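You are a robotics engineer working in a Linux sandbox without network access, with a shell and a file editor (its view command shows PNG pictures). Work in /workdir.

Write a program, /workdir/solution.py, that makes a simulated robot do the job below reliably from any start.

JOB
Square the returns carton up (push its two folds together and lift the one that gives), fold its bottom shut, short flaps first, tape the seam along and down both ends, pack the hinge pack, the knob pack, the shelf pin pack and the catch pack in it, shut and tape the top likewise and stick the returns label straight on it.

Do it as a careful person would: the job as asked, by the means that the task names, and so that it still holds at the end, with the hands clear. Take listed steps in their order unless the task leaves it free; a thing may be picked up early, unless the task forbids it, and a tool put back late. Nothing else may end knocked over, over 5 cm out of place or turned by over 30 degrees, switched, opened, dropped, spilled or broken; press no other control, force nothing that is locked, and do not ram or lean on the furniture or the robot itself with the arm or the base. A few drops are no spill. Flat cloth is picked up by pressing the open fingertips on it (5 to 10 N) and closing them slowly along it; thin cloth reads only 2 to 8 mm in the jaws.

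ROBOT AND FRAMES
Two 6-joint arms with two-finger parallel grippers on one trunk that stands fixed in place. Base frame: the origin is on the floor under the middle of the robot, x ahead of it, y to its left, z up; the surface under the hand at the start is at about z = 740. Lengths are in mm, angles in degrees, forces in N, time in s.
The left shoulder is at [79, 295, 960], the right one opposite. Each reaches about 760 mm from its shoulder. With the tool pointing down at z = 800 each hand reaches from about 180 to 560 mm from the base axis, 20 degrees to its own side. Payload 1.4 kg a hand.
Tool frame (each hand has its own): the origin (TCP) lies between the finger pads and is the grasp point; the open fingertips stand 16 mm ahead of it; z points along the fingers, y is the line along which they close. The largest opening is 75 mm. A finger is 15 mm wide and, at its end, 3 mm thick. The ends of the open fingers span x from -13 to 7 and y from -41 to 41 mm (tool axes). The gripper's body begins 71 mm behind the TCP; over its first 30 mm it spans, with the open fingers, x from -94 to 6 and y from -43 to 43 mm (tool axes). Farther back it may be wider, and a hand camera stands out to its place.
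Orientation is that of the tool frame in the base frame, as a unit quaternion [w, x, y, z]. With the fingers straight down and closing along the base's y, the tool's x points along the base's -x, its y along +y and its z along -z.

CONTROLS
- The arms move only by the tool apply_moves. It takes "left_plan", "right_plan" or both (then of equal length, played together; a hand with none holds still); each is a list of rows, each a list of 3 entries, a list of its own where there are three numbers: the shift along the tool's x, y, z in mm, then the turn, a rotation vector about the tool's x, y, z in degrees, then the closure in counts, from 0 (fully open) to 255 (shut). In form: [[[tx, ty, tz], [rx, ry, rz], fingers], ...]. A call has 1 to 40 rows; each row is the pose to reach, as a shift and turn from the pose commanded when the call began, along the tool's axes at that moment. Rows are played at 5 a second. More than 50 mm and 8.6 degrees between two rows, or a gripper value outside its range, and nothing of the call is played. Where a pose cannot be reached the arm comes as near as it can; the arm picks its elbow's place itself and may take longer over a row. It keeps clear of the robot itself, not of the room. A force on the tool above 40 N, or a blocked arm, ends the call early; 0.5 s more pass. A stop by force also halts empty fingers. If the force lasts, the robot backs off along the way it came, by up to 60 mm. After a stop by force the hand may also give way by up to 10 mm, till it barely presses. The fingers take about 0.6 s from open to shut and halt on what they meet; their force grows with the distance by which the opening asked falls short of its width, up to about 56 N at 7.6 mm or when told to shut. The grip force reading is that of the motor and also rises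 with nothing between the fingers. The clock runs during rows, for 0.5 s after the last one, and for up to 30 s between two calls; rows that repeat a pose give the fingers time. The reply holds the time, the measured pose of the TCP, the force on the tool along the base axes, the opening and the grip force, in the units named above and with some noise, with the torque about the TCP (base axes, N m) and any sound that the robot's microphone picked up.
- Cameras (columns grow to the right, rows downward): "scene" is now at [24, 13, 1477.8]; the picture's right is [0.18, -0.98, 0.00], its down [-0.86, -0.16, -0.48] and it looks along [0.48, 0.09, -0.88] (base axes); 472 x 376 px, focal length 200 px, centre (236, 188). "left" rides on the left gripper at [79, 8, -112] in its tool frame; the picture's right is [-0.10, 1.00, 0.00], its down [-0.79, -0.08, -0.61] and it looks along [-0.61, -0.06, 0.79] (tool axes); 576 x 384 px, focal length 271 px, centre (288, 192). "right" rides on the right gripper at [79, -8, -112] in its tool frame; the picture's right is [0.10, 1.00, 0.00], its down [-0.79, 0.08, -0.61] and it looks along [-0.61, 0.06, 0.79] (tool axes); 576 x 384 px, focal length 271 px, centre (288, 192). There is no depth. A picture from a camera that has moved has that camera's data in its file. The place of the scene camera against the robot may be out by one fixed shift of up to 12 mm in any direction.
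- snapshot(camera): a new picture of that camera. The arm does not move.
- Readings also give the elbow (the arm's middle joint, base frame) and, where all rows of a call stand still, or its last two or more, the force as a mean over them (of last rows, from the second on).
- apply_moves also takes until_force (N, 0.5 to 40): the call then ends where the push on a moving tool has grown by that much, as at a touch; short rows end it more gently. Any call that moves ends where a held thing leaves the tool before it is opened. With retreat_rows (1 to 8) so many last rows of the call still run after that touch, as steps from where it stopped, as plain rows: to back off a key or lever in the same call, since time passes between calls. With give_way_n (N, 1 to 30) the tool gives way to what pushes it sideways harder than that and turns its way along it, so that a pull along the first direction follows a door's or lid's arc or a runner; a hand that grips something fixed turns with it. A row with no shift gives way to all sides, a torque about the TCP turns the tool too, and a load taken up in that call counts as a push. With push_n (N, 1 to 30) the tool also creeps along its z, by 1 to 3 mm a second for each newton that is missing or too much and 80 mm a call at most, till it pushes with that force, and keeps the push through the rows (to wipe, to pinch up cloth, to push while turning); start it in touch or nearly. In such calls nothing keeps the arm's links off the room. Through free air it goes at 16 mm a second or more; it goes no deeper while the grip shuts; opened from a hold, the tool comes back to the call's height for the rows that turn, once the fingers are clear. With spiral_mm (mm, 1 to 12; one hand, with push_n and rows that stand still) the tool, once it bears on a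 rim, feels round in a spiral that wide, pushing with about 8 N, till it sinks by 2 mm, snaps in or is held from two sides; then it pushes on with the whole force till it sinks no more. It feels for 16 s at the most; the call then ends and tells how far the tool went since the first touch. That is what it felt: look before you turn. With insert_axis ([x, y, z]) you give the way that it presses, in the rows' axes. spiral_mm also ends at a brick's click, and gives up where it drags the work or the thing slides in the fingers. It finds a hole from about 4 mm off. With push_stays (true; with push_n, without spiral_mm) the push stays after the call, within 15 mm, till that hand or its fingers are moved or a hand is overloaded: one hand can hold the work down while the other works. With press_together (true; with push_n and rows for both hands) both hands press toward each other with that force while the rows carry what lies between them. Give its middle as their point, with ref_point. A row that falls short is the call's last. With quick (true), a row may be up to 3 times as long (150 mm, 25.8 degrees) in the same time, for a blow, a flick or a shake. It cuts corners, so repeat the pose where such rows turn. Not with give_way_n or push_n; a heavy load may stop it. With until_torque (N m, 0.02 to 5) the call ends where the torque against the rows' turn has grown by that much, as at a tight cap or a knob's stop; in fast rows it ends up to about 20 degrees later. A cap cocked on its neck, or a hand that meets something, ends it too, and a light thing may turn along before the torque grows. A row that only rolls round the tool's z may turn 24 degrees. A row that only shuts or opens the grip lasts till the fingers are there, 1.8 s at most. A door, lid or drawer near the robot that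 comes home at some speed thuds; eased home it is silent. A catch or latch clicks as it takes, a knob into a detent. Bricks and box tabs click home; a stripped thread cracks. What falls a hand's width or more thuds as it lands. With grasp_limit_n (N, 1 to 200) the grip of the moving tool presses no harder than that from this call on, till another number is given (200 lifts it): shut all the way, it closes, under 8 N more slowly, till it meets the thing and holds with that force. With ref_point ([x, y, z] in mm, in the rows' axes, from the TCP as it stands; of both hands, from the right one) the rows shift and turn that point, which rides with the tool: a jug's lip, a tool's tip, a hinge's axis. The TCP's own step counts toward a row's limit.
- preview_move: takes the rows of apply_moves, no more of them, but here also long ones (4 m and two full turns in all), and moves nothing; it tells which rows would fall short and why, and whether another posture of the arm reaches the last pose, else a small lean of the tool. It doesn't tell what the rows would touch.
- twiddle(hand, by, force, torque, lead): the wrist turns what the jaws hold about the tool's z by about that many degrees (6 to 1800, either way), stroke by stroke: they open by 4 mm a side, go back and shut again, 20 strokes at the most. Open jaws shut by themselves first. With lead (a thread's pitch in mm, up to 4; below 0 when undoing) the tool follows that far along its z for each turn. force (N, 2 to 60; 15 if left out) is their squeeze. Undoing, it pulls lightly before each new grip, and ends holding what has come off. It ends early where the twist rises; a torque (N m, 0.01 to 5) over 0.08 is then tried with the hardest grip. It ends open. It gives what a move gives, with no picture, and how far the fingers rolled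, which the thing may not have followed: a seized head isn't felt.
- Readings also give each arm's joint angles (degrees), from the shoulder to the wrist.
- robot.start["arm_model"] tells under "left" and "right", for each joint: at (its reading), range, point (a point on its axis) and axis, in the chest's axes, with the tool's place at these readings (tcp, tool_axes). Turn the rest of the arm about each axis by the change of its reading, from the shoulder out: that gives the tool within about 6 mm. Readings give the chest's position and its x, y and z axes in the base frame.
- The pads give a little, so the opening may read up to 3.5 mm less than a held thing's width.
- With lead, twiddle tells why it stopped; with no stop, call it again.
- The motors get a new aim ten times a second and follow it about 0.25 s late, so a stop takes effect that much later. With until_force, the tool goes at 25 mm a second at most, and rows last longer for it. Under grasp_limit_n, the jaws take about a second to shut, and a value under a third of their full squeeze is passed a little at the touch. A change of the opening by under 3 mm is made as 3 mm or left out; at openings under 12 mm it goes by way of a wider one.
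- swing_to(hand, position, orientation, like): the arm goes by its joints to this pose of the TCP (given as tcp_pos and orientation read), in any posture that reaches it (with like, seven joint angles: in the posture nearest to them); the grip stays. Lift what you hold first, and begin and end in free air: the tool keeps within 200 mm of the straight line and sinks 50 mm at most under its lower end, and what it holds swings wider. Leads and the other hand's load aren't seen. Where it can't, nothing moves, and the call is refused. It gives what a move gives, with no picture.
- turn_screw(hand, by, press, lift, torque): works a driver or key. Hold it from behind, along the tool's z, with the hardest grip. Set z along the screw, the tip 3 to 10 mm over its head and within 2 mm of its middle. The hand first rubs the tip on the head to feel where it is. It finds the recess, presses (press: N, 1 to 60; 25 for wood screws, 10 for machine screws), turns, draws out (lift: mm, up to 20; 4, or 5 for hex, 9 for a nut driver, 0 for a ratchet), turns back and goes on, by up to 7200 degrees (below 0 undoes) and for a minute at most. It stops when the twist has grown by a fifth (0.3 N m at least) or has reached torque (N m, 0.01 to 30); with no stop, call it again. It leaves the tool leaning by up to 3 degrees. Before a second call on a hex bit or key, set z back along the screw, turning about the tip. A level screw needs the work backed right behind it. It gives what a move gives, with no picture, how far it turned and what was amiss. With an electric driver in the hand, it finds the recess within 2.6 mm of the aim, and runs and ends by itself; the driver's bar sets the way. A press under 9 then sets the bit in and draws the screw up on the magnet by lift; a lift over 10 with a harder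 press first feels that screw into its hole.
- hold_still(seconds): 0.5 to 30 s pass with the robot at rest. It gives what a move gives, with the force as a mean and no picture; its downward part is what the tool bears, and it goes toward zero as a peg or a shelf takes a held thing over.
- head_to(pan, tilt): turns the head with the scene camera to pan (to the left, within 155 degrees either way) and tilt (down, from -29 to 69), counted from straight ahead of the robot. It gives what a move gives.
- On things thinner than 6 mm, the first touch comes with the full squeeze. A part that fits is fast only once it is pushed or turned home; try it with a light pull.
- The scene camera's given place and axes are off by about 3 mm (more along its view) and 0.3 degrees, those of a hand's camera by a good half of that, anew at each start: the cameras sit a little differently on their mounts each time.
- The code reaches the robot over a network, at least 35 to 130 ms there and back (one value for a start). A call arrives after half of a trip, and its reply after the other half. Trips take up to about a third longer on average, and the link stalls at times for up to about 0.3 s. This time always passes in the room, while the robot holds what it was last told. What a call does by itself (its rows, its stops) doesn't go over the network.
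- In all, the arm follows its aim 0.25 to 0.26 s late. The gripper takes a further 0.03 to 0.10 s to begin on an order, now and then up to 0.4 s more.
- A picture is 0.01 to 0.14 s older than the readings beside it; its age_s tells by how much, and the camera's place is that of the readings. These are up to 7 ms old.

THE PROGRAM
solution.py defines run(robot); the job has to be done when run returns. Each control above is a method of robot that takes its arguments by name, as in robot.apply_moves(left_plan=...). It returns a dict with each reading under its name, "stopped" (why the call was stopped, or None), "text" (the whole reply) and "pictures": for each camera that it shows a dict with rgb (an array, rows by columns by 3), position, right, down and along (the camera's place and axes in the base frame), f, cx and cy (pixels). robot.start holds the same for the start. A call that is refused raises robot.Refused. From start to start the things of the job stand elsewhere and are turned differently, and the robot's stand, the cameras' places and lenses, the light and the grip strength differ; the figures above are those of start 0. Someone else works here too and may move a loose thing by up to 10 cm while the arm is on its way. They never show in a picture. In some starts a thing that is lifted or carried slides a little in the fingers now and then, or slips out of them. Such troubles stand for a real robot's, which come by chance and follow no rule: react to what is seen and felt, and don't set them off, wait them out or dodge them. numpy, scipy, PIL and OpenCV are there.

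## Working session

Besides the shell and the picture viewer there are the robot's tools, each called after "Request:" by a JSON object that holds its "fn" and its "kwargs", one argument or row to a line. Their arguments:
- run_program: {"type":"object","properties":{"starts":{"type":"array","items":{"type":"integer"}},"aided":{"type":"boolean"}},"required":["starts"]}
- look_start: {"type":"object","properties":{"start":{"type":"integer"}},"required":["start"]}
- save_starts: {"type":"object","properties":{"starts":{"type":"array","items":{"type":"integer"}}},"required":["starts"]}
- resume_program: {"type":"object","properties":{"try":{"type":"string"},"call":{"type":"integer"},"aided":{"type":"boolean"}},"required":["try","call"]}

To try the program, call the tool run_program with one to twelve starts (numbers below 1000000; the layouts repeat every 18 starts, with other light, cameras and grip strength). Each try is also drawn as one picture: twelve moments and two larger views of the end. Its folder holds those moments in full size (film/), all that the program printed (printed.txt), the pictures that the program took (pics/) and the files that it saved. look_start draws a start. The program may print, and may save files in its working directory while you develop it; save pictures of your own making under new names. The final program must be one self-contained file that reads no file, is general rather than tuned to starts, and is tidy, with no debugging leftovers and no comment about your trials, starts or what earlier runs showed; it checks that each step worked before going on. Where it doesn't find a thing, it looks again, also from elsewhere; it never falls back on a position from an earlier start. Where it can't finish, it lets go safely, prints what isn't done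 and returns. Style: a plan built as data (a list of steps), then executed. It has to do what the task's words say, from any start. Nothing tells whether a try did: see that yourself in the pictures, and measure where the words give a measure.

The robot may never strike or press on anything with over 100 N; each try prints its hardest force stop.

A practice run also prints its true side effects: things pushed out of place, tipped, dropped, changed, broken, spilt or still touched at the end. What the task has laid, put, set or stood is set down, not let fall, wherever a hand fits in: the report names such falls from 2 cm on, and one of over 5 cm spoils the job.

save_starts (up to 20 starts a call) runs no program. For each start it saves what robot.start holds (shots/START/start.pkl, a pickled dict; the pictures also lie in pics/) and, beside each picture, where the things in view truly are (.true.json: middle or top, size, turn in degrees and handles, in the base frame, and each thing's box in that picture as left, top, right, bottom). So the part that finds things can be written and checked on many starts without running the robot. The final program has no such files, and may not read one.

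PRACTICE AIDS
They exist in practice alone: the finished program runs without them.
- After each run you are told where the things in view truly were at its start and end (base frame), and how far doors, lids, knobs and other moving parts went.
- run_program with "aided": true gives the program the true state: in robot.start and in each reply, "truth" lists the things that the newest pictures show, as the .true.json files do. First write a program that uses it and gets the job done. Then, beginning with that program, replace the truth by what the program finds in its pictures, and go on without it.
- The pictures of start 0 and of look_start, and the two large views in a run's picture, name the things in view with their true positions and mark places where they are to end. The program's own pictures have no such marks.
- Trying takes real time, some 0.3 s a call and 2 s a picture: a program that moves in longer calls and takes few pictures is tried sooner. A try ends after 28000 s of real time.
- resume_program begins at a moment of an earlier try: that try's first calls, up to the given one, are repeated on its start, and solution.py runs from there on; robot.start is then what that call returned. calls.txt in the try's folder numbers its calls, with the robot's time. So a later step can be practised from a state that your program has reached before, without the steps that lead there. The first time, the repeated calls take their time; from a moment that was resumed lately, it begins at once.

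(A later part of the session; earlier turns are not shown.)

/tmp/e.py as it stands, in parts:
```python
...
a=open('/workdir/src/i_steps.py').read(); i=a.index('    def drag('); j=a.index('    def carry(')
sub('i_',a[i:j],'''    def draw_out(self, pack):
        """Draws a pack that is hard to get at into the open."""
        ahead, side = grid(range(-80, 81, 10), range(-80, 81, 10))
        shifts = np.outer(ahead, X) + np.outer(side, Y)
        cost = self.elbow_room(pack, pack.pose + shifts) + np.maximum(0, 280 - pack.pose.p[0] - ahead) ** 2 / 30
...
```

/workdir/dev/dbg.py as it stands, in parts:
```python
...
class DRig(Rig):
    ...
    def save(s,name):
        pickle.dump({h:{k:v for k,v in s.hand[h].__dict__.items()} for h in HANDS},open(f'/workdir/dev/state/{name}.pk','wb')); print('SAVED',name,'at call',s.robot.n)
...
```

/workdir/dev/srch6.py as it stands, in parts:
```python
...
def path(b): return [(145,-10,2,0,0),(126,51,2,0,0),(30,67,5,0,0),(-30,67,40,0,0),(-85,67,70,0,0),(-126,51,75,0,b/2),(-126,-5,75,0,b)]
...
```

Request:
{"fn": "run_program", "kwargs": {
  "starts": [120,121,122,123,124,125]
}}

```text
start 120: the program ran to its end; ended at 1355 s after 771 calls; force stops 0; side effects: none; picture: runs/143_start120/film.png
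truly, at the start (base frame, mm): returns carton middle [418.0, -40.0, 742.0], turned -81.0 degrees; hinge pack middle [383.0, 351.0, 760.0], turned -163.0 degrees; returns carton inside top [371.0, -48.0, 823.0], turned -81.0 degrees; knob pack middle [267.0, 240.0, 759.0], turned -113.0 degrees; shelf pin pack middle [353.0, 136.0, 755.0], turned 154.0 degrees; catch pack middle [382.0, 228.0, 757.0], turned 12.0 degrees; returns label middle [532.0, 263.0, 815.0], turned -112.0 degrees; returns carton left bottom flap middle [324.0, -24.0, 748.0], turned to 0.0 degrees (shut 90.0, open 0.0); returns carton front bottom flap middle [325.0, -55.0, 742.0], turned to 0.0 degrees (shut 90.0, open 0.0); returns carton left wall middle [413.0, -11.0, 748.0], turned to 2.0 degrees (shut 90.0, open 0.0); returns carton back bottom flap middle [349.0, -213.0, 751.0], turned to 0.0 degrees (shut 90.0, open 0.0); returns carton back wall middle [442.0, -198.0, 751.0], turned to 178.0 degrees (shut 90.0, open 0.0); returns carton left top flap middle [502.0, 3.0, 748.0], turned to 0.0 degrees (shut 90.0, open 0.0); returns carton front top flap middle [510.0, -26.0, 742.0], turned to 0.0 degrees (shut 90.0, open 0.0); label feeder middle [556.0, 253.0, 777.0], turned -112.0 degrees; returns carton back top flap middle [535.0, -184.0, 751.0], turned to 0.0 degrees (shut 90.0, open 0.0)
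truly, at the end (base frame, mm): returns carton middle [519.0, -155.0, 795.0], turned -89.0 degrees; returns label middle [394.0, -154.0, 850.0], turned -178.0 degrees
truly, parts that move: returns carton left bottom flap turns from 90 (shut) to 0 (open) degrees: 0 at the start, 0 to 134.4 on the way, 89.8 at the end; returns carton front bottom flap turns from 90 (shut) to 0 (open) degrees: 0 at the start, -7.3 to 90.3 on the way, 90 at the end; returns carton left wall turns from 90 (shut) to 0 (open) degrees: 2 at the start, 2 to 135 on the way, 89.9 at the end; returns carton back bottom flap turns from 90 (shut) to 0 (open) degrees: 0 at the start, -15.2 to 90.3 on the way, 90 at the end; returns carton back wall turns from 90 (shut) to 0 (open) degrees: 178 at the start, 45 to 178 on the way, 90.1 at the end; returns carton left top flap turns from 90 (shut) to 0 (open) degrees: 0 at the start, -0.2 to 135.7 on the way, 89.9 at the end; returns carton front top flap turns from 90 (shut) to 0 (open) degrees: 0 at the start, -11.6 to 90.3 on the way, 90.2 at the end; returns carton back top flap turns from 90 (shut) to 0 (open) degrees: 0 at the start, -0.1 to 90.3 on the way, 90.2 at the end
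tape the top: a move was cut short: stopped in row 8 (right hand): the held thing left the tool; the commanded pose is now the measured one
put the tape gun back: a move was cut short: stopped in row 7 (right hand): the held thing left the tool; the commanded pose is now the measured one
The job is done.

start 121: the program ran to its end; ended at 1762 s after 950 calls; force stops 0; side effects: none; picture: runs/143_start121/film.png
truly, at the start (base frame, mm): returns carton middle [327.0, -31.0, 742.0], turned -2.0 degrees; hinge pack middle [272.0, 242.0, 760.0], turned -152.0 degrees; returns carton inside top [325.0, -78.0, 823.0], turned -2.0 degrees; knob pack middle [445.0, 404.0, 759.0], turned -2.0 degrees; shelf pin pack middle [399.0, 165.0, 755.0], turned -36.0 degrees; catch pack middle [264.0, 356.0, 757.0], turned 121.0 degrees; returns label middle [530.0, 177.0, 815.0], turned -79.0 degrees; returns carton left wall middle [297.0, -30.0, 748.0], turned to 2.0 degrees (shut 90.0, open 0.0); returns carton left top flap middle [299.0, 60.0, 748.0], turned to 0.0 degrees (shut 90.0, open 0.0); returns carton front top flap middle [330.0, 63.0, 742.0], turned to 0.0 degrees (shut 90.0, open 0.0); returns carton left bottom flap middle [294.0, -120.0, 748.0], turned to 0.0 degrees (shut 90.0, open 0.0); returns carton front bottom flap middle [324.0, -125.0, 742.0], turned to 0.0 degrees (shut 90.0, open 0.0); returns carton back wall middle [486.0, -36.0, 751.0], turned to 178.0 degrees (shut 90.0, open 0.0); returns carton back top flap middle [489.0, 58.0, 751.0], turned to 0.0 degrees (shut 90.0, open 0.0); returns carton back bottom flap middle [483.0, -130.0, 751.0], turned to 0.0 degrees (shut 90.0, open 0.0); label feeder middle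 [555.0, 182.0, 777.0], turned -79.0 degrees
truly, at the end (base frame, mm): returns carton middle [513.0, -144.0, 795.0], turned -84.0 degrees; returns label middle [392.0, -157.0, 850.0], turned -173.0 degrees
truly, parts that move: returns carton left wall turns from 90 (shut) to 0 (open) degrees: 2 at the start, 2 to 135 on the way, 89.8 at the end; returns carton left top flap turns from 90 (shut) to 0 (open) degrees: 0 at the start, 0 to 135.7 on the way, 90 at the end; returns carton front top flap turns from 90 (shut) to 0 (open) degrees: 0 at the start, -13.3 to 90.3 on the way, 90.2 at the end; returns carton left bottom flap turns from 90 (shut) to 0 (open) degrees: 0 at the start, 0 to 142.6 on the way, 89.8 at the end; returns carton front bottom flap turns from 90 (shut) to 0 (open) degrees: 0 at the start, -6 to 90.3 on the way, 90 at the end; returns carton back wall turns from 90 (shut) to 0 (open) degrees: 178 at the start, 45 to 178 on the way, 90.2 at the end; returns carton back top flap turns from 90 (shut) to 0 (open) degrees: 0 at the start, -2.7 to 90.3 on the way, 90.3 at the end; returns carton back bottom flap turns from 90 (shut) to 0 (open) degrees: 0 at the start, -16.3 to 90.3 on the way, 90 at the end
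pack the hinge pack: the left hand has missed the hinge pack
pack the hinge pack: the hinge pack has moved
pack the shelf pin pack: a move was cut short: stopped in row 8 (right hand): the held thing left the tool; the commanded pose is now the measured one
tape the top: a move was cut short: stopped in row 18 (right hand): the held thing left the tool; the commanded pose is now the measured one
tape the top: a move was cut short: stopped in row 8 (right hand): the arm was blocked; the commanded pose is now the measured one
tape the top: a move was cut short: right hand out of reach, approached as far as the arm can: row 1 (row 1: the arm would meet the robot's body; short by 17.0 mm and 2.0 degrees)
The job is done.

start 122: the program ran to its end; ended at 1304 s after 730 calls; force stops 0; side effects: none; picture: runs/143_start122/film.png
truly, at the start (base frame, mm): returns carton middle [373.0, -15.0, 742.0], turned -86.0 degrees; hinge pack middle [339.0, 206.0, 760.0], turned -103.0 degrees; returns carton inside top [326.0, -18.0, 823.0], turned -86.0 degrees; knob pack middle [315.0, 393.0, 759.0], turned 15.0 degrees; shelf pin pack middle [447.0, 179.0, 755.0], turned -89.0 degrees; catch pack middle [496.0, 285.0, 757.0], turned -33.0 degrees; returns label middle [565.0, 155.0, 815.0], turned -82.0 degrees; returns carton front bottom flap middle [279.0, -21.0, 742.0], turned to 0.0 degrees (shut 90.0, open 0.0); returns carton left bottom flap middle [281.0, 9.0, 748.0], turned to 0.0 degrees (shut 90.0, open 0.0); returns carton back bottom flap middle [290.0, -181.0, 751.0], turned to 0.0 degrees (shut 90.0, open 0.0); returns carton back wall middle [384.0, -175.0, 751.0], turned to 178.0 degrees (shut 90.0, open 0.0); returns carton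 left wall middle [371.0, 15.0, 748.0], turned to 2.0 degrees (shut 90.0, open 0.0); returns carton front top flap middle [467.0, -9.0, 742.0], turned to 0.0 degrees (shut 90.0, open 0.0); returns carton left top flap middle [461.0, 21.0, 748.0], turned to 0.0 degrees (shut 90.0, open 0.0); returns carton back top flap middle [477.0, -168.0, 751.0], turned to 0.0 degrees (shut 90.0, open 0.0); label feeder middle [591.0, 159.0, 777.0], turned -82.0 degrees
truly, at the end (base frame, mm): returns carton middle [532.0, -161.0, 795.0], turned -87.0 degrees; returns label middle [407.0, -165.0, 850.0], turned -177.0 degrees
truly, parts that move: returns carton front bottom flap turns from 90 (shut) to 0 (open) degrees: 0 at the start, -6.8 to 90.3 on the way, 90 at the end; returns carton left bottom flap turns from 90 (shut) to 0 (open) degrees: 0 at the start, -1.3 to 152 on the way, 89.7 at the end; returns carton back bottom flap turns from 90 (shut) to 0 (open) degrees: 0 at the start, -18.9 to 90.3 on the way, 90 at the end; returns carton back wall turns from 90 (shut) to 0 (open) degrees: 178 at the start, 45 to 178 on the way, 90.1 at the end; returns carton left wall turns from 90 (shut) to 0 (open) degrees: 2 at the start, 2 to 105.9 on the way, 89.9 at the end; returns carton front top flap turns from 90 (shut) to 0 (open) degrees: 0 at the start, -16.9 to 90.3 on the way, 90.2 at the end; returns carton left top flap turns from 90 (shut) to 0 (open) degrees: 0 at the start, -0.3 to 135.6 on the way, 90 at the end; returns carton back top flap turns from 90 (shut) to 0 (open) degrees: 0 at the start, -0.4 to 90.3 on the way, 90.3 at the end
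The job is done.

start 123: the program ran to its end; ended at 1198 s after 665 calls; force stops 0; side effects: none; picture: runs/143_start123/film.png
truly, at the start (base frame, mm): hinge pack middle [296.0, 250.0, 760.0], turned -82.0 degrees; returns carton inside top [449.0, -120.0, 823.0], turned -101.0 degrees; knob pack middle [375.0, 69.0, 759.0], turned 63.0 degrees; shelf pin pack middle [488.0, 250.0, 755.0], turned -133.0 degrees; catch pack middle [470.0, 131.0, 757.0], turned -22.0 degrees; returns label middle [623.0, 95.0, 815.0], turned -93.0 degrees; returns carton left bottom flap middle [413.0, -82.0, 748.0], turned to 0.0 degrees (shut 90.0, open 0.0); returns carton front bottom flap middle [404.0, -111.0, 742.0], turned to 0.0 degrees (shut 90.0, open 0.0); returns carton back bottom flap middle [372.0, -267.0, 751.0], turned to 0.0 degrees (shut 90.0, open 0.0); returns carton left wall middle [502.0, -100.0, 748.0], turned to 2.0 degrees (shut 90.0, open 0.0); returns carton back wall middle [464.0, -286.0, 751.0], turned to 178.0 degrees (shut 90.0, open 0.0); returns carton left top flap middle [590.0, -118.0, 748.0], turned to 0.0 degrees (shut 90.0, open 0.0); returns carton front top flap middle [588.0, -148.0, 742.0], turned to 0.0 degrees (shut 90.0, open 0.0); returns carton back top flap middle [556.0, -305.0, 751.0], turned to 0.0 degrees (shut 90.0, open 0.0); label feeder middle [649.0, 94.0, 777.0], turned -93.0 degrees
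truly, at the end (base frame, mm): returns carton middle [534.0, -166.0, 795.0], turned -85.0 degrees; returns label middle [413.0, -174.0, 850.0], turned -175.0 degrees
truly, parts that move: returns carton left bottom flap turns from 90 (shut) to 0 (open) degrees: 0 at the start, 0 to 148 on the way, 89.8 at the end; returns carton front bottom flap turns from 90 (shut) to 0 (open) degrees: 0 at the start, -5.5 to 90.3 on the way, 90 at the end; returns carton back bottom flap turns from 90 (shut) to 0 (open) degrees: 0 at the start, -16 to 90.3 on the way, 90 at the end; returns carton left wall turns from 90 (shut) to 0 (open) degrees: 2 at the start, 2 to 135 on the way, 89.7 at the end; returns carton back wall turns from 90 (shut) to 0 (open) degrees: 178 at the start, 45 to 178 on the way, 90.3 at the end; returns carton left top flap turns from 90 (shut) to 0 (open) degrees: 0 at the start, 0 to 133.8 on the way, 90 at the end; returns carton front top flap turns from 90 (shut) to 0 (open) degrees: 0 at the start, -13 to 90.3 on the way, 90.2 at the end; returns carton back top flap turns from 90 (shut) to 0 (open) degrees: 0 at the start, -0.4 to 90.3 on the way, 90.3 at the end
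The job is done.

start 124: the program ran to its end; ended at 1255 s after 713 calls; force stops 1, the hardest at 40 N; side effects: none; picture: runs/143_start124/film.png
truly, at the start (base frame, mm): returns carton middle [315.0, -151.0, 742.0], turned -85.0 degrees; hinge pack middle [273.0, 34.0, 760.0], turned -104.0 degrees; returns carton inside top [268.0, -155.0, 823.0], turned -85.0 degrees; knob pack middle [232.0, 146.0, 759.0], turned 123.0 degrees; shelf pin pack middle [317.0, 260.0, 755.0], turned 162.0 degrees; catch pack middle [385.0, 91.0, 757.0], turned -91.0 degrees; returns label middle [479.0, 83.0, 815.0], turned -97.0 degrees; returns carton left wall middle [313.0, -121.0, 748.0], turned to 2.0 degrees (shut 90.0, open 0.0); returns carton left bottom flap middle [223.0, -128.0, 748.0], turned to 0.0 degrees (shut 90.0, open 0.0); returns carton left top flap middle [403.0, -113.0, 748.0], turned to 0.0 degrees (shut 90.0, open 0.0); returns carton front bottom flap middle [222.0, -159.0, 742.0], turned to 0.0 degrees (shut 90.0, open 0.0); returns carton front top flap middle [409.0, -143.0, 742.0], turned to 0.0 degrees (shut 90.0, open 0.0); returns carton back wall middle [329.0, -310.0, 751.0], turned to 178.0 degrees (shut 90.0, open 0.0); label feeder middle [505.0, 79.0, 777.0], turned -97.0 degrees; returns carton back bottom flap middle [235.0, -318.0, 751.0], turned to 0.0 degrees (shut 90.0, open 0.0); returns carton back top flap middle [422.0, -302.0, 751.0], turned to 0.0 degrees (shut 90.0, open 0.0)
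truly, at the end (base frame, mm): returns carton middle [516.0, -159.0, 795.0], turned -85.0 degrees; returns label middle [390.0, -169.0, 850.0], turned -175.0 degrees
truly, parts that move: returns carton left wall turns from 90 (shut) to 0 (open) degrees: 2 at the start, 2 to 135 on the way, 89.6 at the end; returns carton left bottom flap turns from 90 (shut) to 0 (open) degrees: 0 at the start, -1.7 to 134 on the way, 89.8 at the end; returns carton left top flap turns from 90 (shut) to 0 (open) degrees: 0 at the start, -0.1 to 135.7 on the way, 90 at the end; returns carton front bottom flap turns from 90 (shut) to 0 (open) degrees: 0 at the start, -12.6 to 90.3 on the way, 90 at the end; returns carton front top flap turns from 90 (shut) to 0 (open) degrees: 0 at the start, -6 to 90.3 on the way, 90.2 at the end; returns carton back wall turns from 90 (shut) to 0 (open) degrees: 178 at the start, 45 to 178 on the way, 90.4 at the end; returns carton back bottom flap turns from 90 (shut) to 0 (open) degrees: 0 at the start, -20 to 90.3 on the way, 90 at the end; returns carton back top flap turns from 90 (shut) to 0 (open) degrees: 0 at the start, 0 to 90.3 on the way, 90.3 at the end
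stick the label on: a move was cut short: stopped in row 1 (left hand): the force on the tool passed its limit at 40 N (the readings are from after the stop); the commanded pose is now the measured one
The job is done.

start 125: the program ran to its end; ended at 1277 s after 698 calls; force stops 0; side effects: none; picture: runs/143_start125/film.png
truly, at the start (base frame, mm): returns carton middle [382.0, -141.0, 742.0], turned -71.0 degrees; hinge pack middle [343.0, 158.0, 760.0], turned -8.0 degrees; returns carton inside top [338.0, -157.0, 823.0], turned -71.0 degrees; knob pack middle [276.0, 292.0, 759.0], turned 48.0 degrees; shelf pin pack middle [328.0, 34.0, 755.0], turned -152.0 degrees; catch pack middle [548.0, 212.0, 757.0], turned -28.0 degrees; returns label middle [488.0, 95.0, 815.0], turned -88.0 degrees; returns carton left bottom flap middle [287.0, -142.0, 748.0], turned to 0.0 degrees (shut 90.0, open 0.0); returns carton front bottom flap middle [293.0, -172.0, 742.0], turned to 0.0 degrees (shut 90.0, open 0.0); returns carton left wall middle [372.0, -113.0, 748.0], turned to 2.0 degrees (shut 90.0, open 0.0); returns carton left top flap middle [457.0, -83.0, 748.0], turned to 0.0 degrees (shut 90.0, open 0.0); returns carton front top flap middle [471.0, -110.0, 742.0], turned to 0.0 degrees (shut 90.0, open 0.0); returns carton back bottom flap middle [346.0, -323.0, 751.0], turned to 0.0 degrees (shut 90.0, open 0.0); returns carton back wall middle [434.0, -292.0, 751.0], turned to 178.0 degrees (shut 90.0, open 0.0); returns carton back top flap middle [523.0, -261.0, 751.0], turned to 0.0 degrees (shut 90.0, open 0.0); label feeder middle [514.0, 96.0, 777.0], turned -88.0 degrees
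truly, at the end (base frame, mm): returns carton middle [512.0, -153.0, 795.0], turned -84.0 degrees; returns label middle [390.0, -167.0, 850.0], turned -173.0 degrees
truly, parts that move: returns carton left bottom flap turns from 90 (shut) to 0 (open) degrees: 0 at the start, 0 to 143.4 on the way, 89.8 at the end; returns carton front bottom flap turns from 90 (shut) to 0 (open) degrees: 0 at the start, -5.8 to 90.3 on the way, 90 at the end; returns carton left wall turns from 90 (shut) to 0 (open) degrees: 2 at the start, 2 to 135 on the way, 89.7 at the end; returns carton left top flap turns from 90 (shut) to 0 (open) degrees: 0 at the start, 0 to 135.7 on the way, 90 at the end; returns carton front top flap turns from 90 (shut) to 0 (open) degrees: 0 at the start, -17.6 to 90.3 on the way, 90.2 at the end; returns carton back bottom flap turns from 90 (shut) to 0 (open) degrees: 0 at the start, -16.9 to 90.3 on the way, 90 at the end; returns carton back wall turns from 90 (shut) to 0 (open) degrees: 178 at the start, 45 to 178 on the way, 90.3 at the end; returns carton back top flap turns from 90 (shut) to 0 (open) degrees: 0 at the start, 0 to 90.3 on the way, 90.3 at the end
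pack the hinge pack: the hinge pack had to be looked for
The job is done.
```

```bash
cd /workdir; cmp solution.py bak/solution_143.py && echo same; python3 - <<'E'
from PIL import Image
import glob
fs=sorted(glob.glob('runs/143_*/film.png'))
out=Image.new('RGB',(3*510,800))
for k,f in enumerate(fs): out.paste(Image.open(f).crop((65,600,575,1000)),(510*(k%3),400*(k//3)))
out.save('/tmp/b.png')
E
./vp 143; cp /tmp/a.png /tmp/c.png; ./vf 143
```

```text
same
```

View /tmp/b.png

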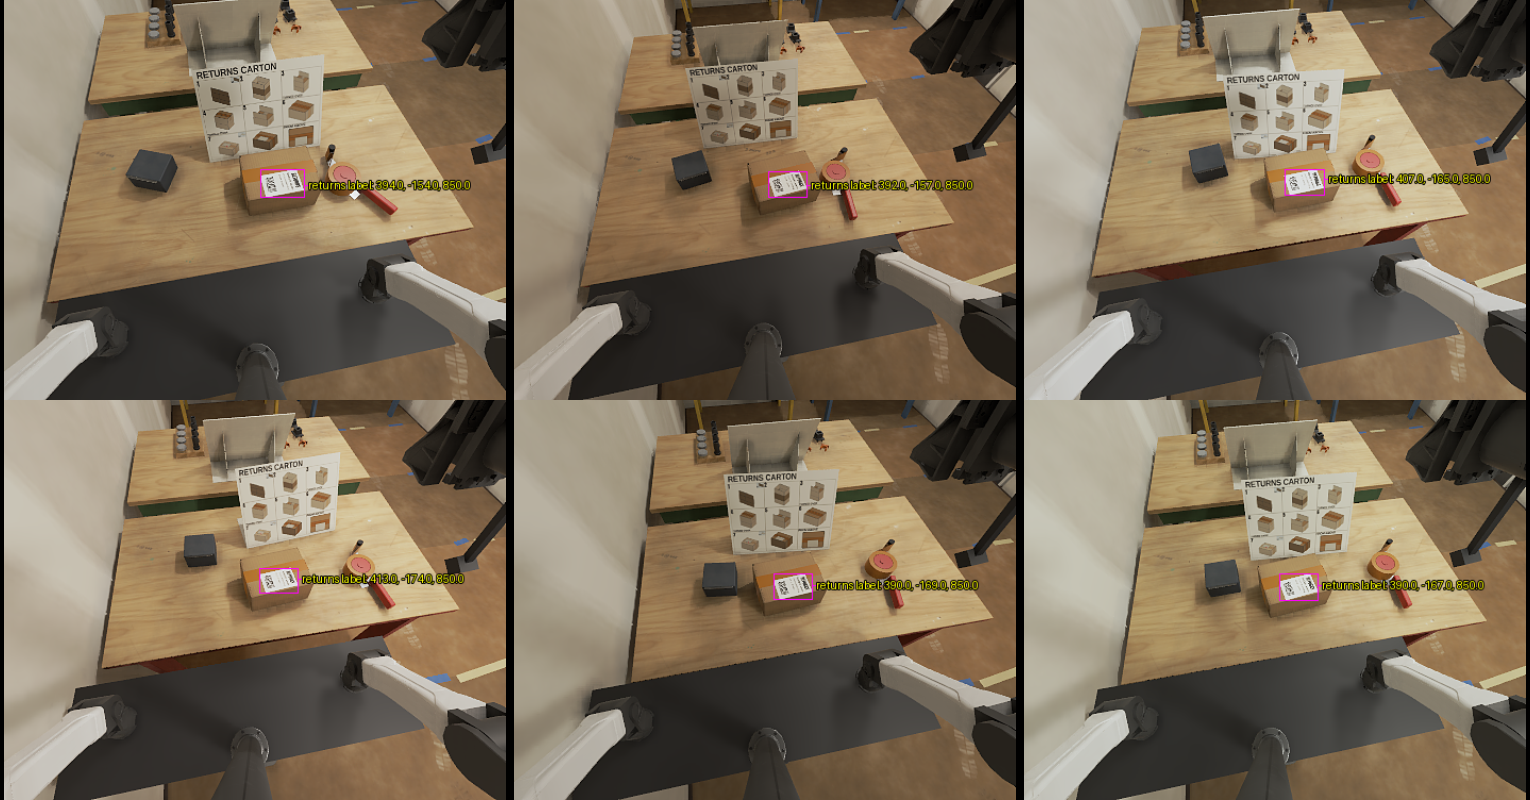

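View /tmp/a.png

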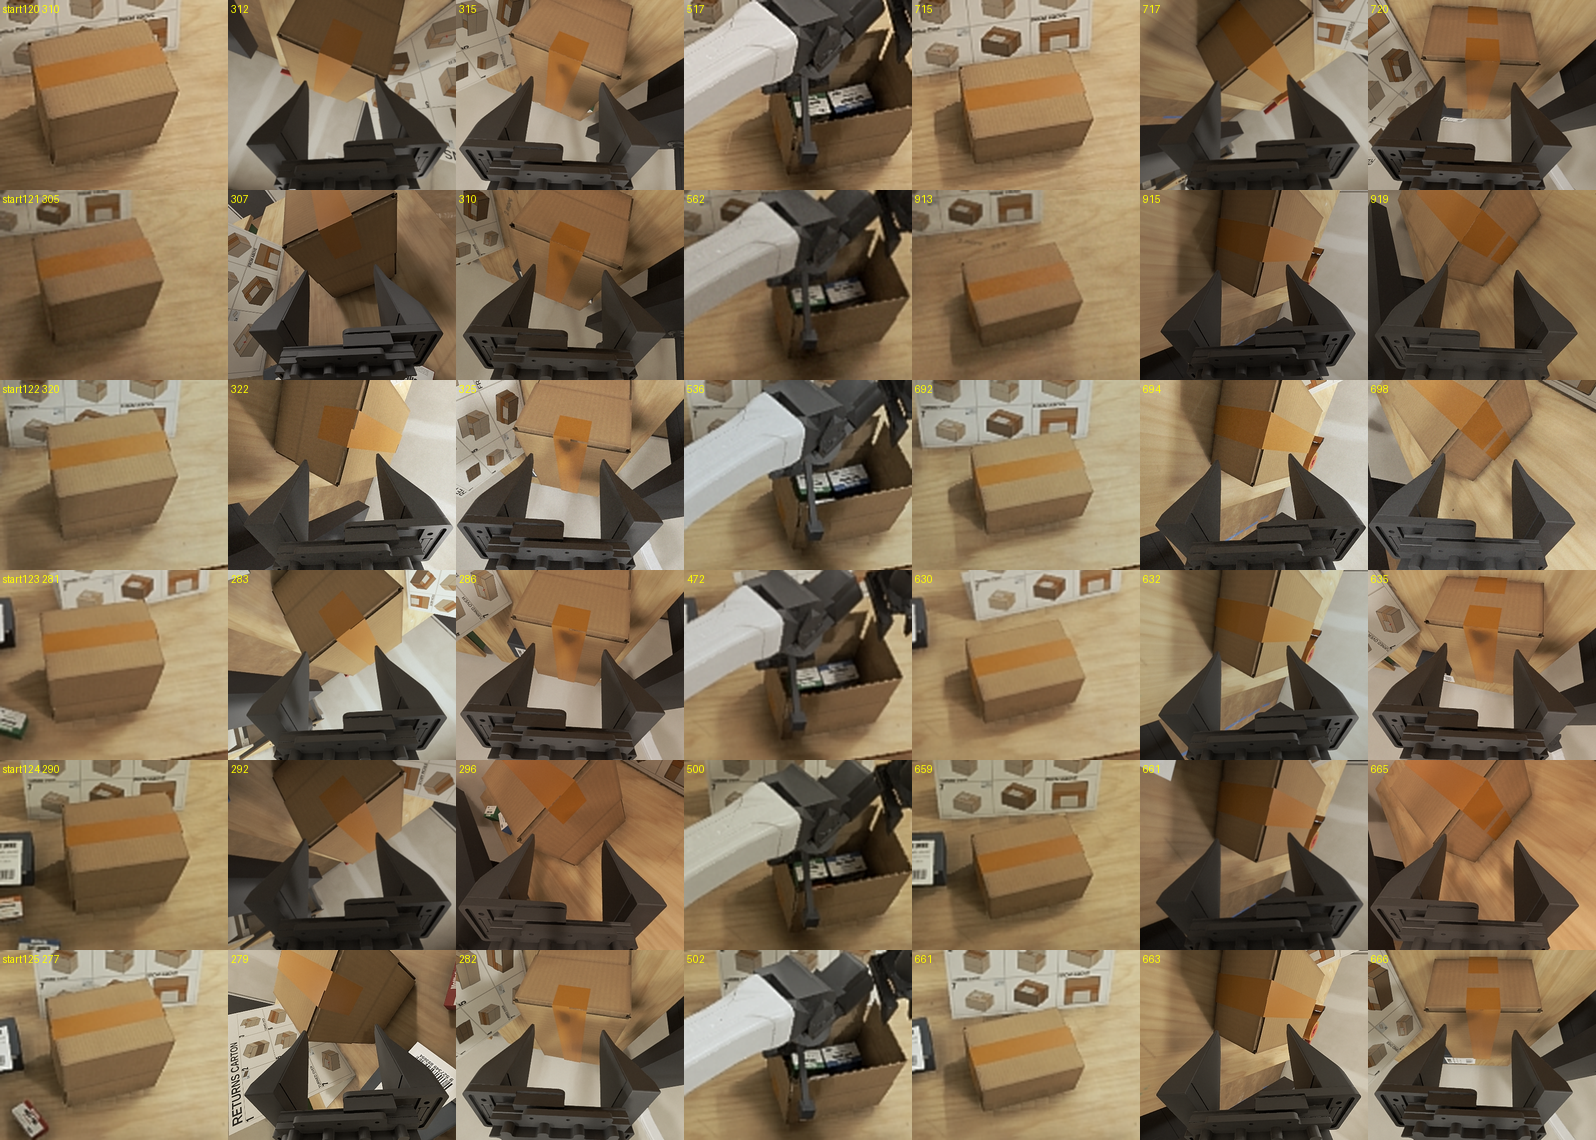

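View /tmp/c.png

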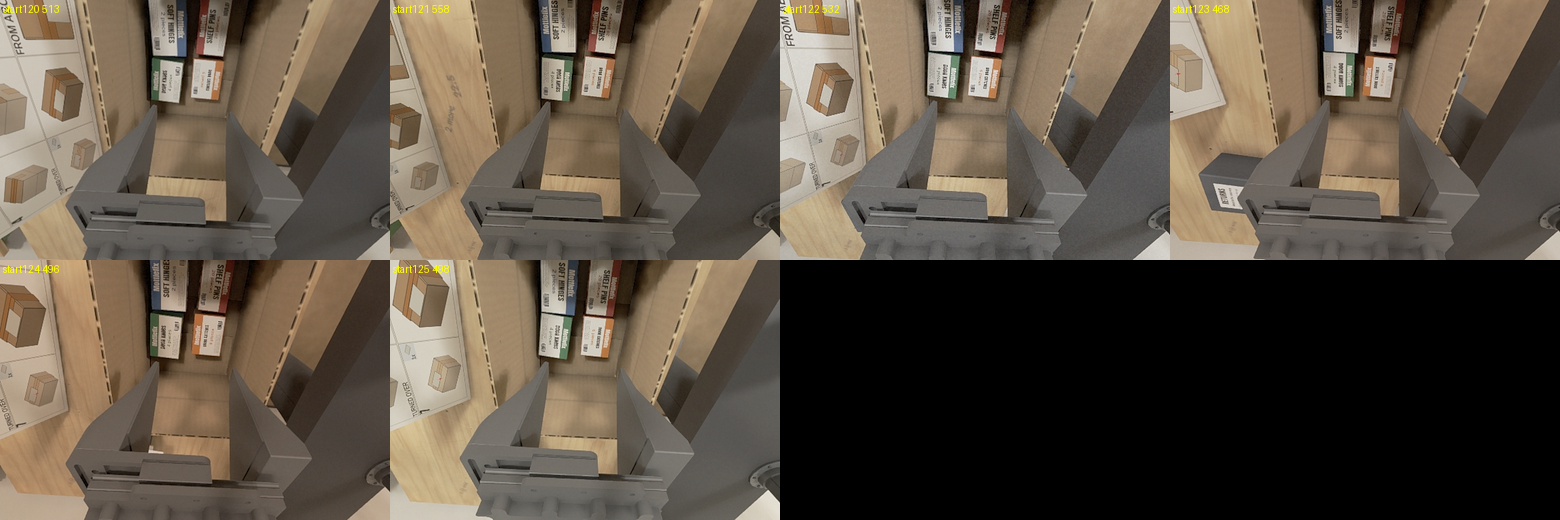

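```bash
cd /workdir; sed -n 660,700p runs/143_start124/calls.txt | cut -c1-120 | tr '\n' ';'; echo; ls runs/143_start124/pics | grep png | awk -F_ '$1>664' | tr '\n' ' '; echo; ls runs/143_start124/film runs/143_start121/film | tr '\n' ' '; cat runs/143_start124/printed.txt | cut -c1-200
```

```text
660 1159.3 s snapshot;661 1159.4 s snapshot;662 1165.7 s apply_moves;663 1165.7 s snapshot;664 1165.8 s snapshot;665 1168.3 s apply_moves;666 1170.1 s apply_moves;667 1173.7 s apply_moves;668 1177.3 s apply_moves;669 1177.5 s snapshot;670 1178.7 s apply_moves;671 1178.7 s snapshot;672 1178.8 s snapshot;673 1182.7 s apply_moves;674 1183.9 s apply_moves;675 1185.3 s apply_moves;676 1187.5 s apply_moves;677 1189.5 s apply_moves;678 1191.0 s apply_moves;679 1195.0 s apply_moves;680 1197.6 s apply_moves;681 1199.2 s apply_moves;682 1201.5 s apply_moves;683 1203.3 s apply_moves;684 1207.4 s apply_moves;685 1209.2 s apply_moves;686 1212.2 s apply_moves;687 1213.8 s apply_moves;688 1217.0 s apply_moves;689 1218.5 s apply_moves;690 1221.7 s apply_moves;691 1223.3 s apply_moves;692 1224.1 s apply_moves;693 1227.7 s apply_moves;694 1227.7 s snapshot;695 1228.0 s snapshot;696 1233.2 s apply_moves;697 1233.3 s snapshot;698 1233.4 s snapshot;699 1236.3 s apply_moves;700 1237.9 s apply_moves;
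665_right.png 666_scene.png 667_scene.png 669_scene.png 670_left.png 671_right.png 683_scene.png 684_scene.png 685_scene.png 687_scene.png 688_left.png 693_scene.png 695_scene.png 696_left.png 718_scene.png 719_scene.png 721_scene.png 722_right.png 726_scene.png 727_right.png 729_scene.png 730_right.png 735_scene.png 736_right.png 
runs/143_start121/film: 00_0s.png 01_949s.png 02_1130s.png 03_1309s.png 04_1396s.png 05_1485s.png 06_1535s.png 07_1597s.png 08_1663s.png 09_1683s.png 10_1739s.png 11_1762s.png  runs/143_start124/film: 00_0s.png 01_535s.png 02_752s.png 03_826s.png 04_926s.png 05_981s.png 06_1047s.png 07_1129s.png 08_1159s.png 09_1179s.png 10_1240s.png 11_1255s.png stick the label on: a move was cut short: stopped in row 1 (left hand): the force on the tool passed its limit at 40 N (the readings are from after the stop); the commanded pose is now the measured on
The job is done.
```

View /workdir/runs/143_start121/film.png

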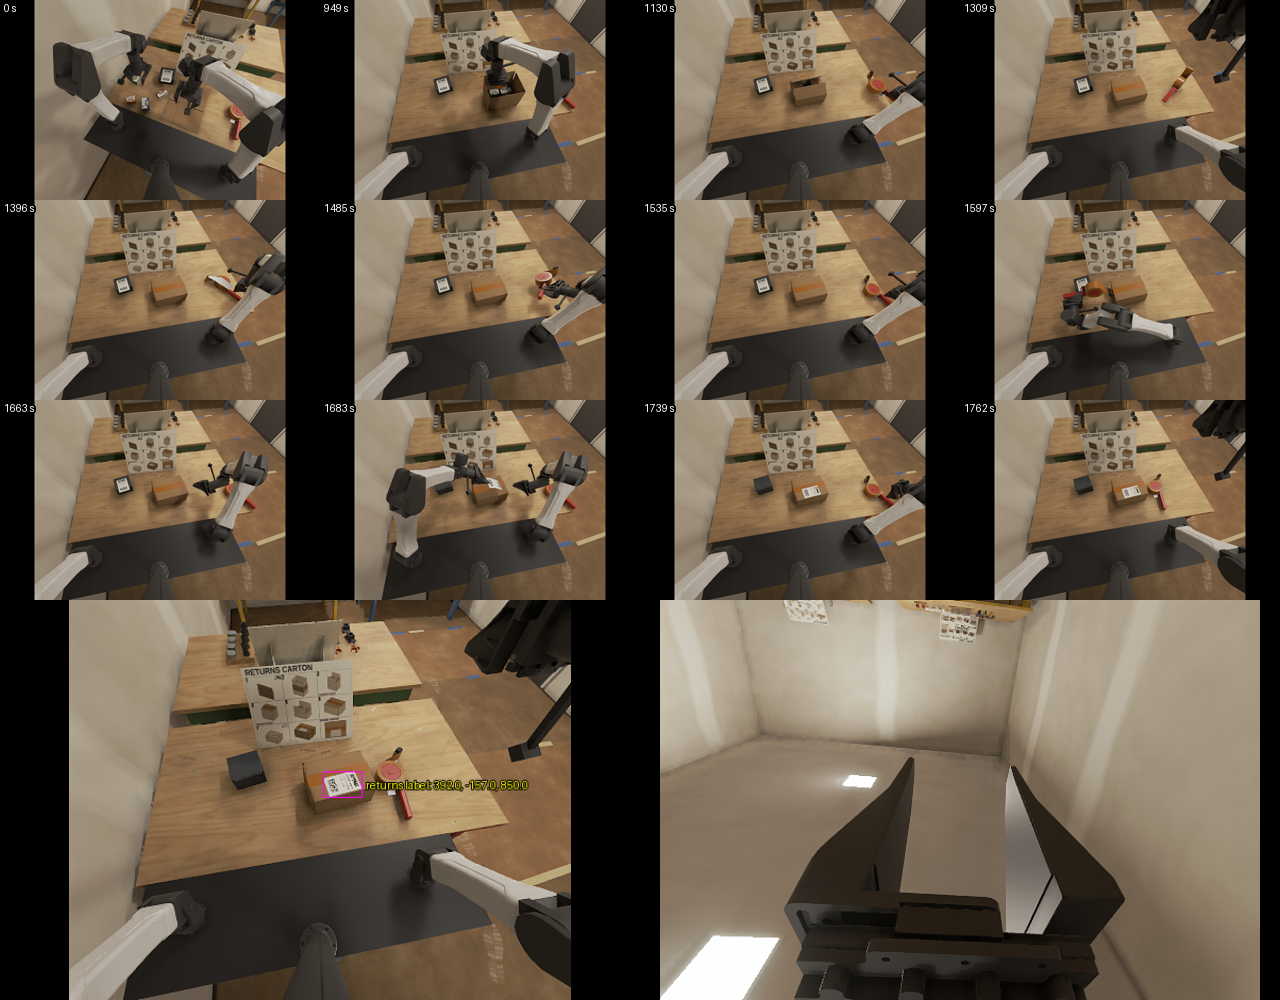

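```bash
cd /workdir; python3 - <<'E'
from PIL import Image,ImageDraw
import glob,os
def mos(run,lo,hi,out,cols=6,cam='scene',mx=24):
    fs=[f for f in sorted(glob.glob(f'runs/{run}/pics/*_{cam}.png')) if lo<=int(os.path.basename(f).split('_')[0])<=hi]
    print(len(fs),[os.path.basename(f).split('_')[0] for f in fs])
    if len(fs)>mx: fs=[fs[round(i*(len(fs)-1)/(mx-1))] for i in range(mx)]
    w,h=260,170
    im=Image.new('RGB',(cols*w,h*((len(fs)+cols-1)//cols)))
    for k,f in enumerate(fs):
        im.paste(Image.open(f).convert('RGB').crop((130,90,450,300)).resize((w,h),Image.LANCZOS),(k%cols*w,k//cols*h)); ImageDraw.Draw(im).text((k%cols*w+3,k//cols*h+3),os.path.basename(f)[:3],fill='yellow')
    im.save(out)
mos('143_start121',660,915,'/tmp/a.png',mx=36)
mos('143_start124',660,722,'/tmp/b.png')
E
```

```text
51 ['660', '665', '668', '673', '675', '689', '698', '719', '720', '721', '722', '724', '727', '729', '734', '737', '751', '752', '753', '755', '758', '761', '764', '767', '772', '775', '781', '785', '790', '793', '809', '812', '816', '818', '823', '826', '832', '835', '840', '843', '849', '853', '858', '861', '866', '868', '881', '890', '904', '912', '913']
12 ['666', '667', '669', '683', '684', '685', '687', '693', '695', '718', '719', '721']
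```

View /tmp/a.png

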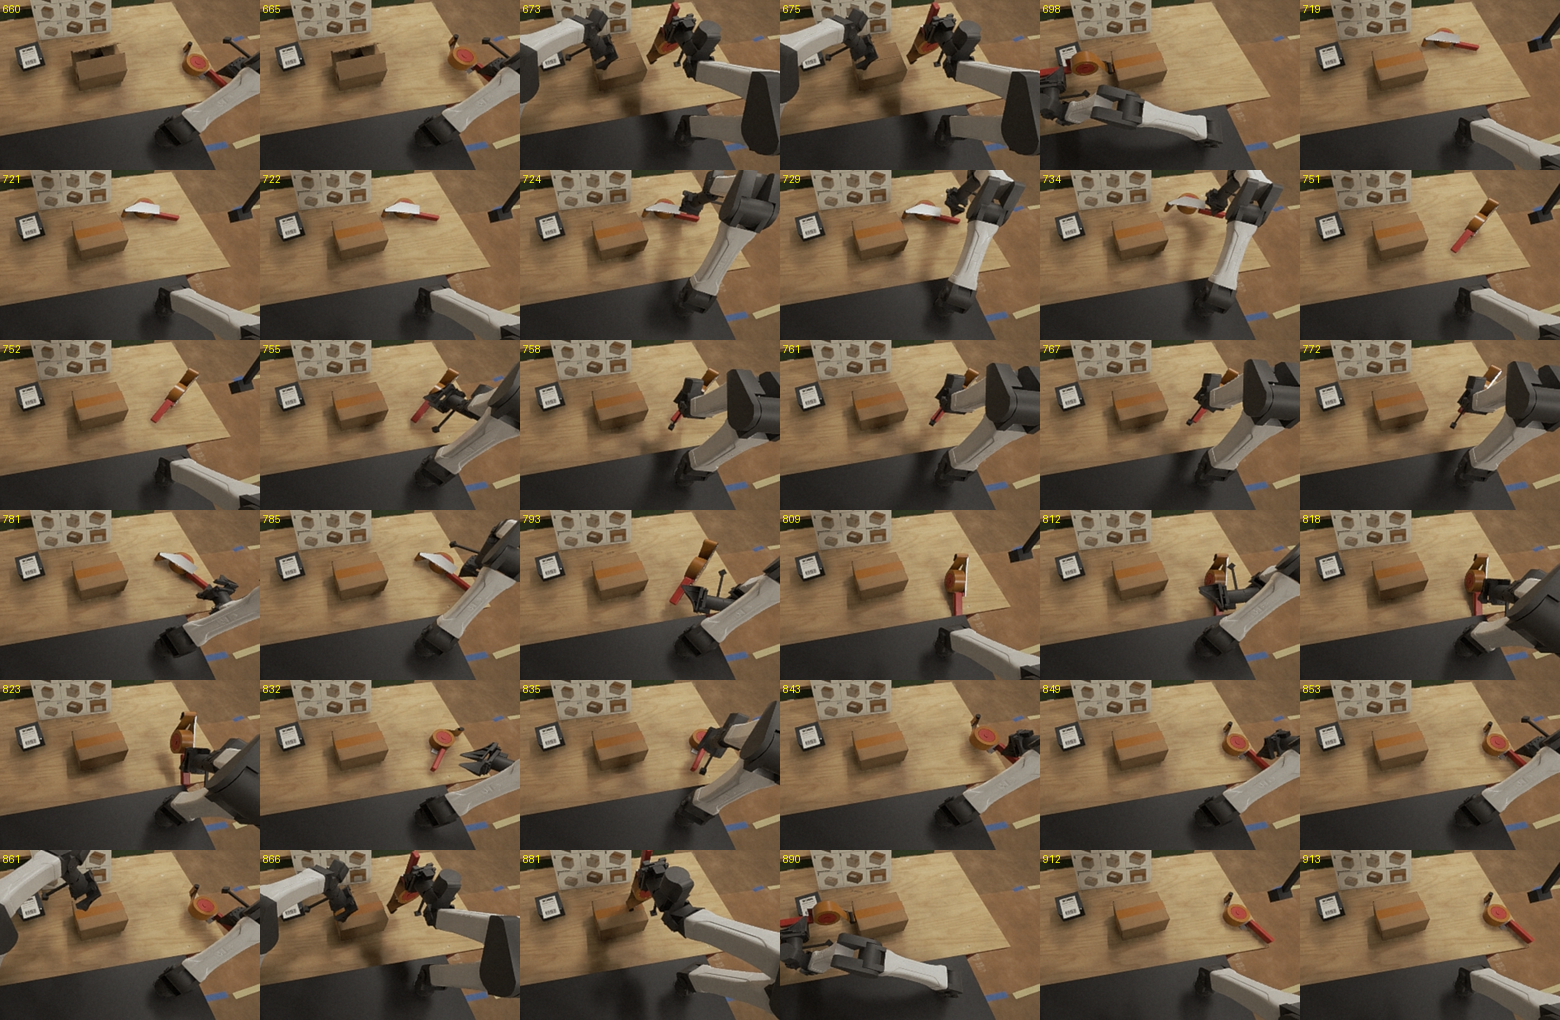

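View /tmp/b.png

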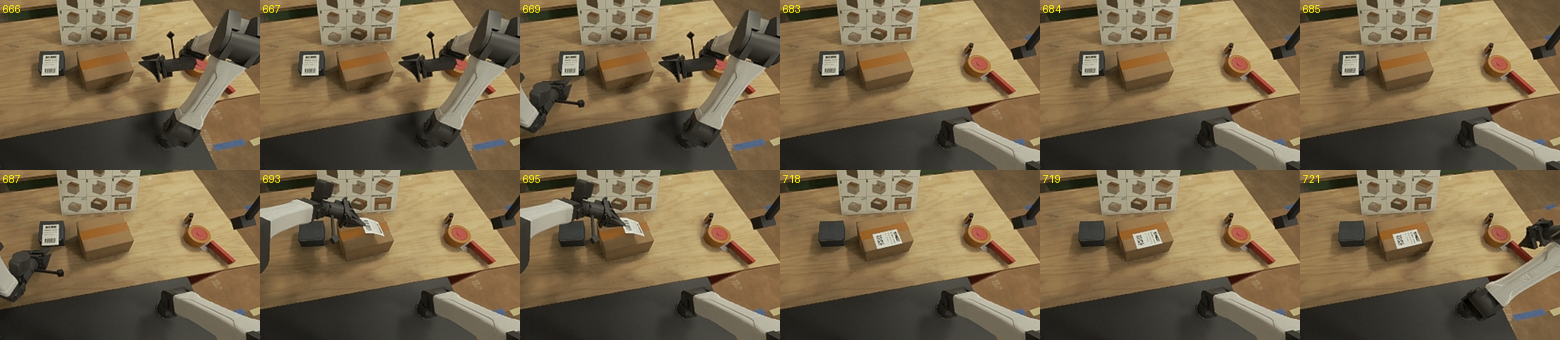

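```bash
cd /workdir; grep -n "taped\|guesses" src/*.py | cut -c1-170; grep -n "    def look(" -A48 src/h_look.py; grep -n "def adopt\|def at(" -A10 src/d_things.py | head -60
```

```text
src/d_things.py:125:    angles holds how far each flap (end, kind, side) is folded in; taped tells whether the upper ones are fixed."""
src/d_things.py:128:    sure, pallor, taped, range = 0.56, -0.06, False, ((330, -180), 270)
src/d_things.py:132:        self.lean, self.guesses = 88.0, []
src/d_things.py:154:        for key, angle in zip(self.angles, [] if self.taped else flaps):
src/d_things.py:159:        return [self, *self.guesses]
src/d_things.py:190:        self.pose, self.taped = self.pose @ Pose(R=rot(X, 180)), False
src/h_look.py:164:        if carton.taped:
src/h_look.py:186:        carton.guesses = []
src/i_steps.py:416:        carton.guesses = [carton.sheared(lean) for lean in (88, 75, 60, 45, 30, 10)]
src/i_steps.py:450:        """Where the standing carton can be folded and taped. Moving it there costs bother."""
src/i_steps.py:485:        carton.guesses = [carton.at(carton.pose), carton.at(goal)]
src/i_steps.py:546:        carton.guesses = [carton.at(carton.pose), carton.at(goal), carton.at(goal + X * 100)]
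src/i_steps.py:570:        """Lays the carton on its side, and stands it up again on its taped bottom."""
src/i_steps.py:572:        if carton.taped and carton.stands:
src/i_steps.py:574:        if carton.taped:
src/i_steps.py:583:        if max(carton.pose.distance(goal)) < 6 or carton.taped:
src/i_steps.py:887:        carton.taped = True
src/i_steps.py:894:        if carton.taped:
src/i_steps.py:908:        carton.guesses = [carton.at(carton.pose)]
src/i_steps.py:929:        carton.taped = False
src/i_steps.py:936:        carton.taped = True
src/j_run.py:67:        self.carton.guesses = []
133:    def look(self, thing):
134-        """Finds the thing anew: at its place, near it, and at last from elsewhere. Returns how it has moved."""
135-        before, pictures, screens = thing.pose, self.pictures_of(thing), self.screens(thing)
136-        options = [fit(thing, pictures, screens)]
137-        if options[0][1] < CLEARLY:
138-            for twin in thing.variants():
139-                found, share = hunt(twin, pictures, screens, twin.pose @ twin.mark, 125)
140-                options.append((found, share - 0.05 * (found.pose.distance(twin.pose)[0] > 30)))
141-        if not self.accept(thing, *likeliest(options), pictures):
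142-            self.seek(thing)
143-            raise Moved(f"the {thing.name} had to be looked for")
144-        return thing.pose @ before.inv()
145-
146-    def seek(self, thing, pictures=()):
147-        """Looks for the thing with the hands out of the way, then closely at likely spots, and at last all over."""
148-        self.aside()
149-        pictures = [*pictures, self.picture("scene")]
150-        if self.find(thing, pictures, thing.variants()):
151-            return
152-        for spot in self.spots(thing, thing, pictures) if thing.colour and self.leaflet in self.things else ():
153-            with contextlib.suppress(Failure):
154-                pictures.insert(0, self.peek(spot))
155-                if self.find(thing, pictures, thing.variants()):
156-                    return
157-        if not self.find(thing, self.tour(), thing.variants()):
158-            raise Failure(f"the {thing.name} is not to be seen")
159-
160-    def look_at_flaps(self):
161-        """Finds the carton and its upper flaps, however far these are from where they should be."""
162-        carton, angles = self.carton, np.arange(-24, 93, 4)
163-        self.look(carton)
164-        if carton.taped:
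165-            return
166-        pictures, screens = self.pictures_of(carton), self.screens(carton)
167-        covered = max(carton.angles[1, Carton.LONG, side] for side in (1, -1)) > 20
168-        for key in itertools.product([1], (Carton.SHORT, Carton.LONG)[int(covered):], (1, -1)):
169-            others = carton.blocks(key) + screens
170-            score = np.array([support(carton.leaf(key, angle), pictures, others) for angle in angles])
171-            if score.max() > max(0.33, score[np.abs(angles - carton.angles[key]) < 7].max(initial=0) + 0.15):
172-                carton.angles[key] = float(angles[score.argmax()])
173-
174-    def look_at_lean(self):
175-        """Finds how far the lying carton is out of square, which hardly shows from above."""
176-        carton, pictures = self.carton, []
177-        for hand in self.hands:
178-            out = hand.arm.side * carton.pose.R[:, 0]
179-            with contextlib.suppress(Failure):
180-                pictures.append(self.peek(carton.pose.p + 110 * out, -out - Z, (300, 350), [hand]))
181-        self.aside()
28:    def at(self, pose):
29-        twin = copy.copy(self)
30-        twin.pose = pose
31-        return twin
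32-
33-    def changed(self, x):
34-        return self.at(self.pose.turned(Z, x[2], self.pose.p) + (x[0], x[1], 0))
35-
36-    def variants(self):
37-        """The ways in which it may lie after a fall."""
38-        return [self]
--
143:    def at(self, pose):
144-        twin = super().at(pose)
145-        twin.angles = dict(self.angles)
146-        return twin
147-
148-    def changed(self, x):
149-        """After x, y and the turn may come changes of the height, the lean and the upper flaps' angles."""
150-        twin, (rise, lean, *flaps) = super().changed(x), np.r_[x[3:], np.zeros(9 - len(x))]
151-        twin.lean += lean
152-        lying, u = abs(self.pose.R[2, 1]), self.pose.R[:, 0]
153-        twin.pose += Z * rise + lying * 80 * (Z * (cosd(twin.lean) - cosd(self.lean)) + u * (sind(twin.lean) - sind(self.lean)))
```

```bash
cd /workdir; grep -n "def accept" -A22 src/h_look.py; grep -n "def likeliest" -A8 src/*.py; grep -n "def find" -A14 src/h_look.py
```

```text
101:    def accept(self, thing, found, share, pictures):
102-        if share > found.sure:
103-            vars(thing).update(vars(found))
104-        return share > found.sure
105-
106-    def survey(self):
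107-        self.robot.head_to(pan=-10, tilt=62)
108-        self.things = []
109-        pictures = self.tour()
110-        for camera, tint in self.tints.items():
111-            seen = [picture.colours(MAP[40:300:6, 120:780:6]) for picture in pictures if picture.camera == camera]
112-            tint += np.median(np.vstack([colours[shown] for colours, shown in seen]), axis=0)
113-        self.find(self.carton, pictures[-1:], [self.carton])
114-        calibrate(self, pictures, self.carton.blocks())
115-        for thing in (self.table, self.carton, self.leaflet, self.feeder, self.gun, *self.packs.values()):
116-            if not self.find(thing, pictures, [thing]):
117-                self.seek(thing, pictures)
118-            self.things.append(thing)
119-        self.carton.turn = 60
120-
121-    def glance(self, thing):
122-        """Corrects the thing's pose from new pictures, with the hands where they are. True if it is seen."""
123-        pictures = self.pictures_of(thing)
src/g_fit.py:160:def likeliest(options):
src/g_fit.py-161-    """Of fits (thing, share), the first one unless another is clearly better."""
src/g_fit.py-162-    best = max(options, key=lambda option: option[1])
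src/g_fit.py-163-    return best if best[1] > options[0][1] + 0.04 else options[0]
src/g_fit.py-164-
src/g_fit.py-165-
src/g_fit.py-166-def hunt(thing, pictures, screens, spot, reach, views=3):
src/g_fit.py-167-    """Looks for the thing with its mark within reach of the spot."""
src/g_fit.py-168-    size = max(norm(block.pose.p - thing.pose @ thing.mark) + norm(block.half) for block in thing.looks())
87:    def find(self, thing, pictures, variants):
88-        """Searches the whole table for the thing. True if the pictures surely show it."""
89-        others, options = self.screens(thing), []
90-        for twin in variants:
91-            if not thing.colour:
92-                found, _ = hunt(twin, pictures[-1:], others, *thing.range)
93-                options.append(fit(found, best_views(found, pictures, 6), others))
94-                continue
95-            for spot in self.spots(thing, twin, pictures):
96-                options.append(hunt(twin, pictures, others, spot, 20 + 0.6 * norm(twin.parts[0].half)))
97-                if options[-1][1] > CLEARLY + 0.08:
98-                    break
99-        return self.accept(thing, *likeliest(options), pictures)
100-
101-    def accept(self, thing, found, share, pictures):
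```

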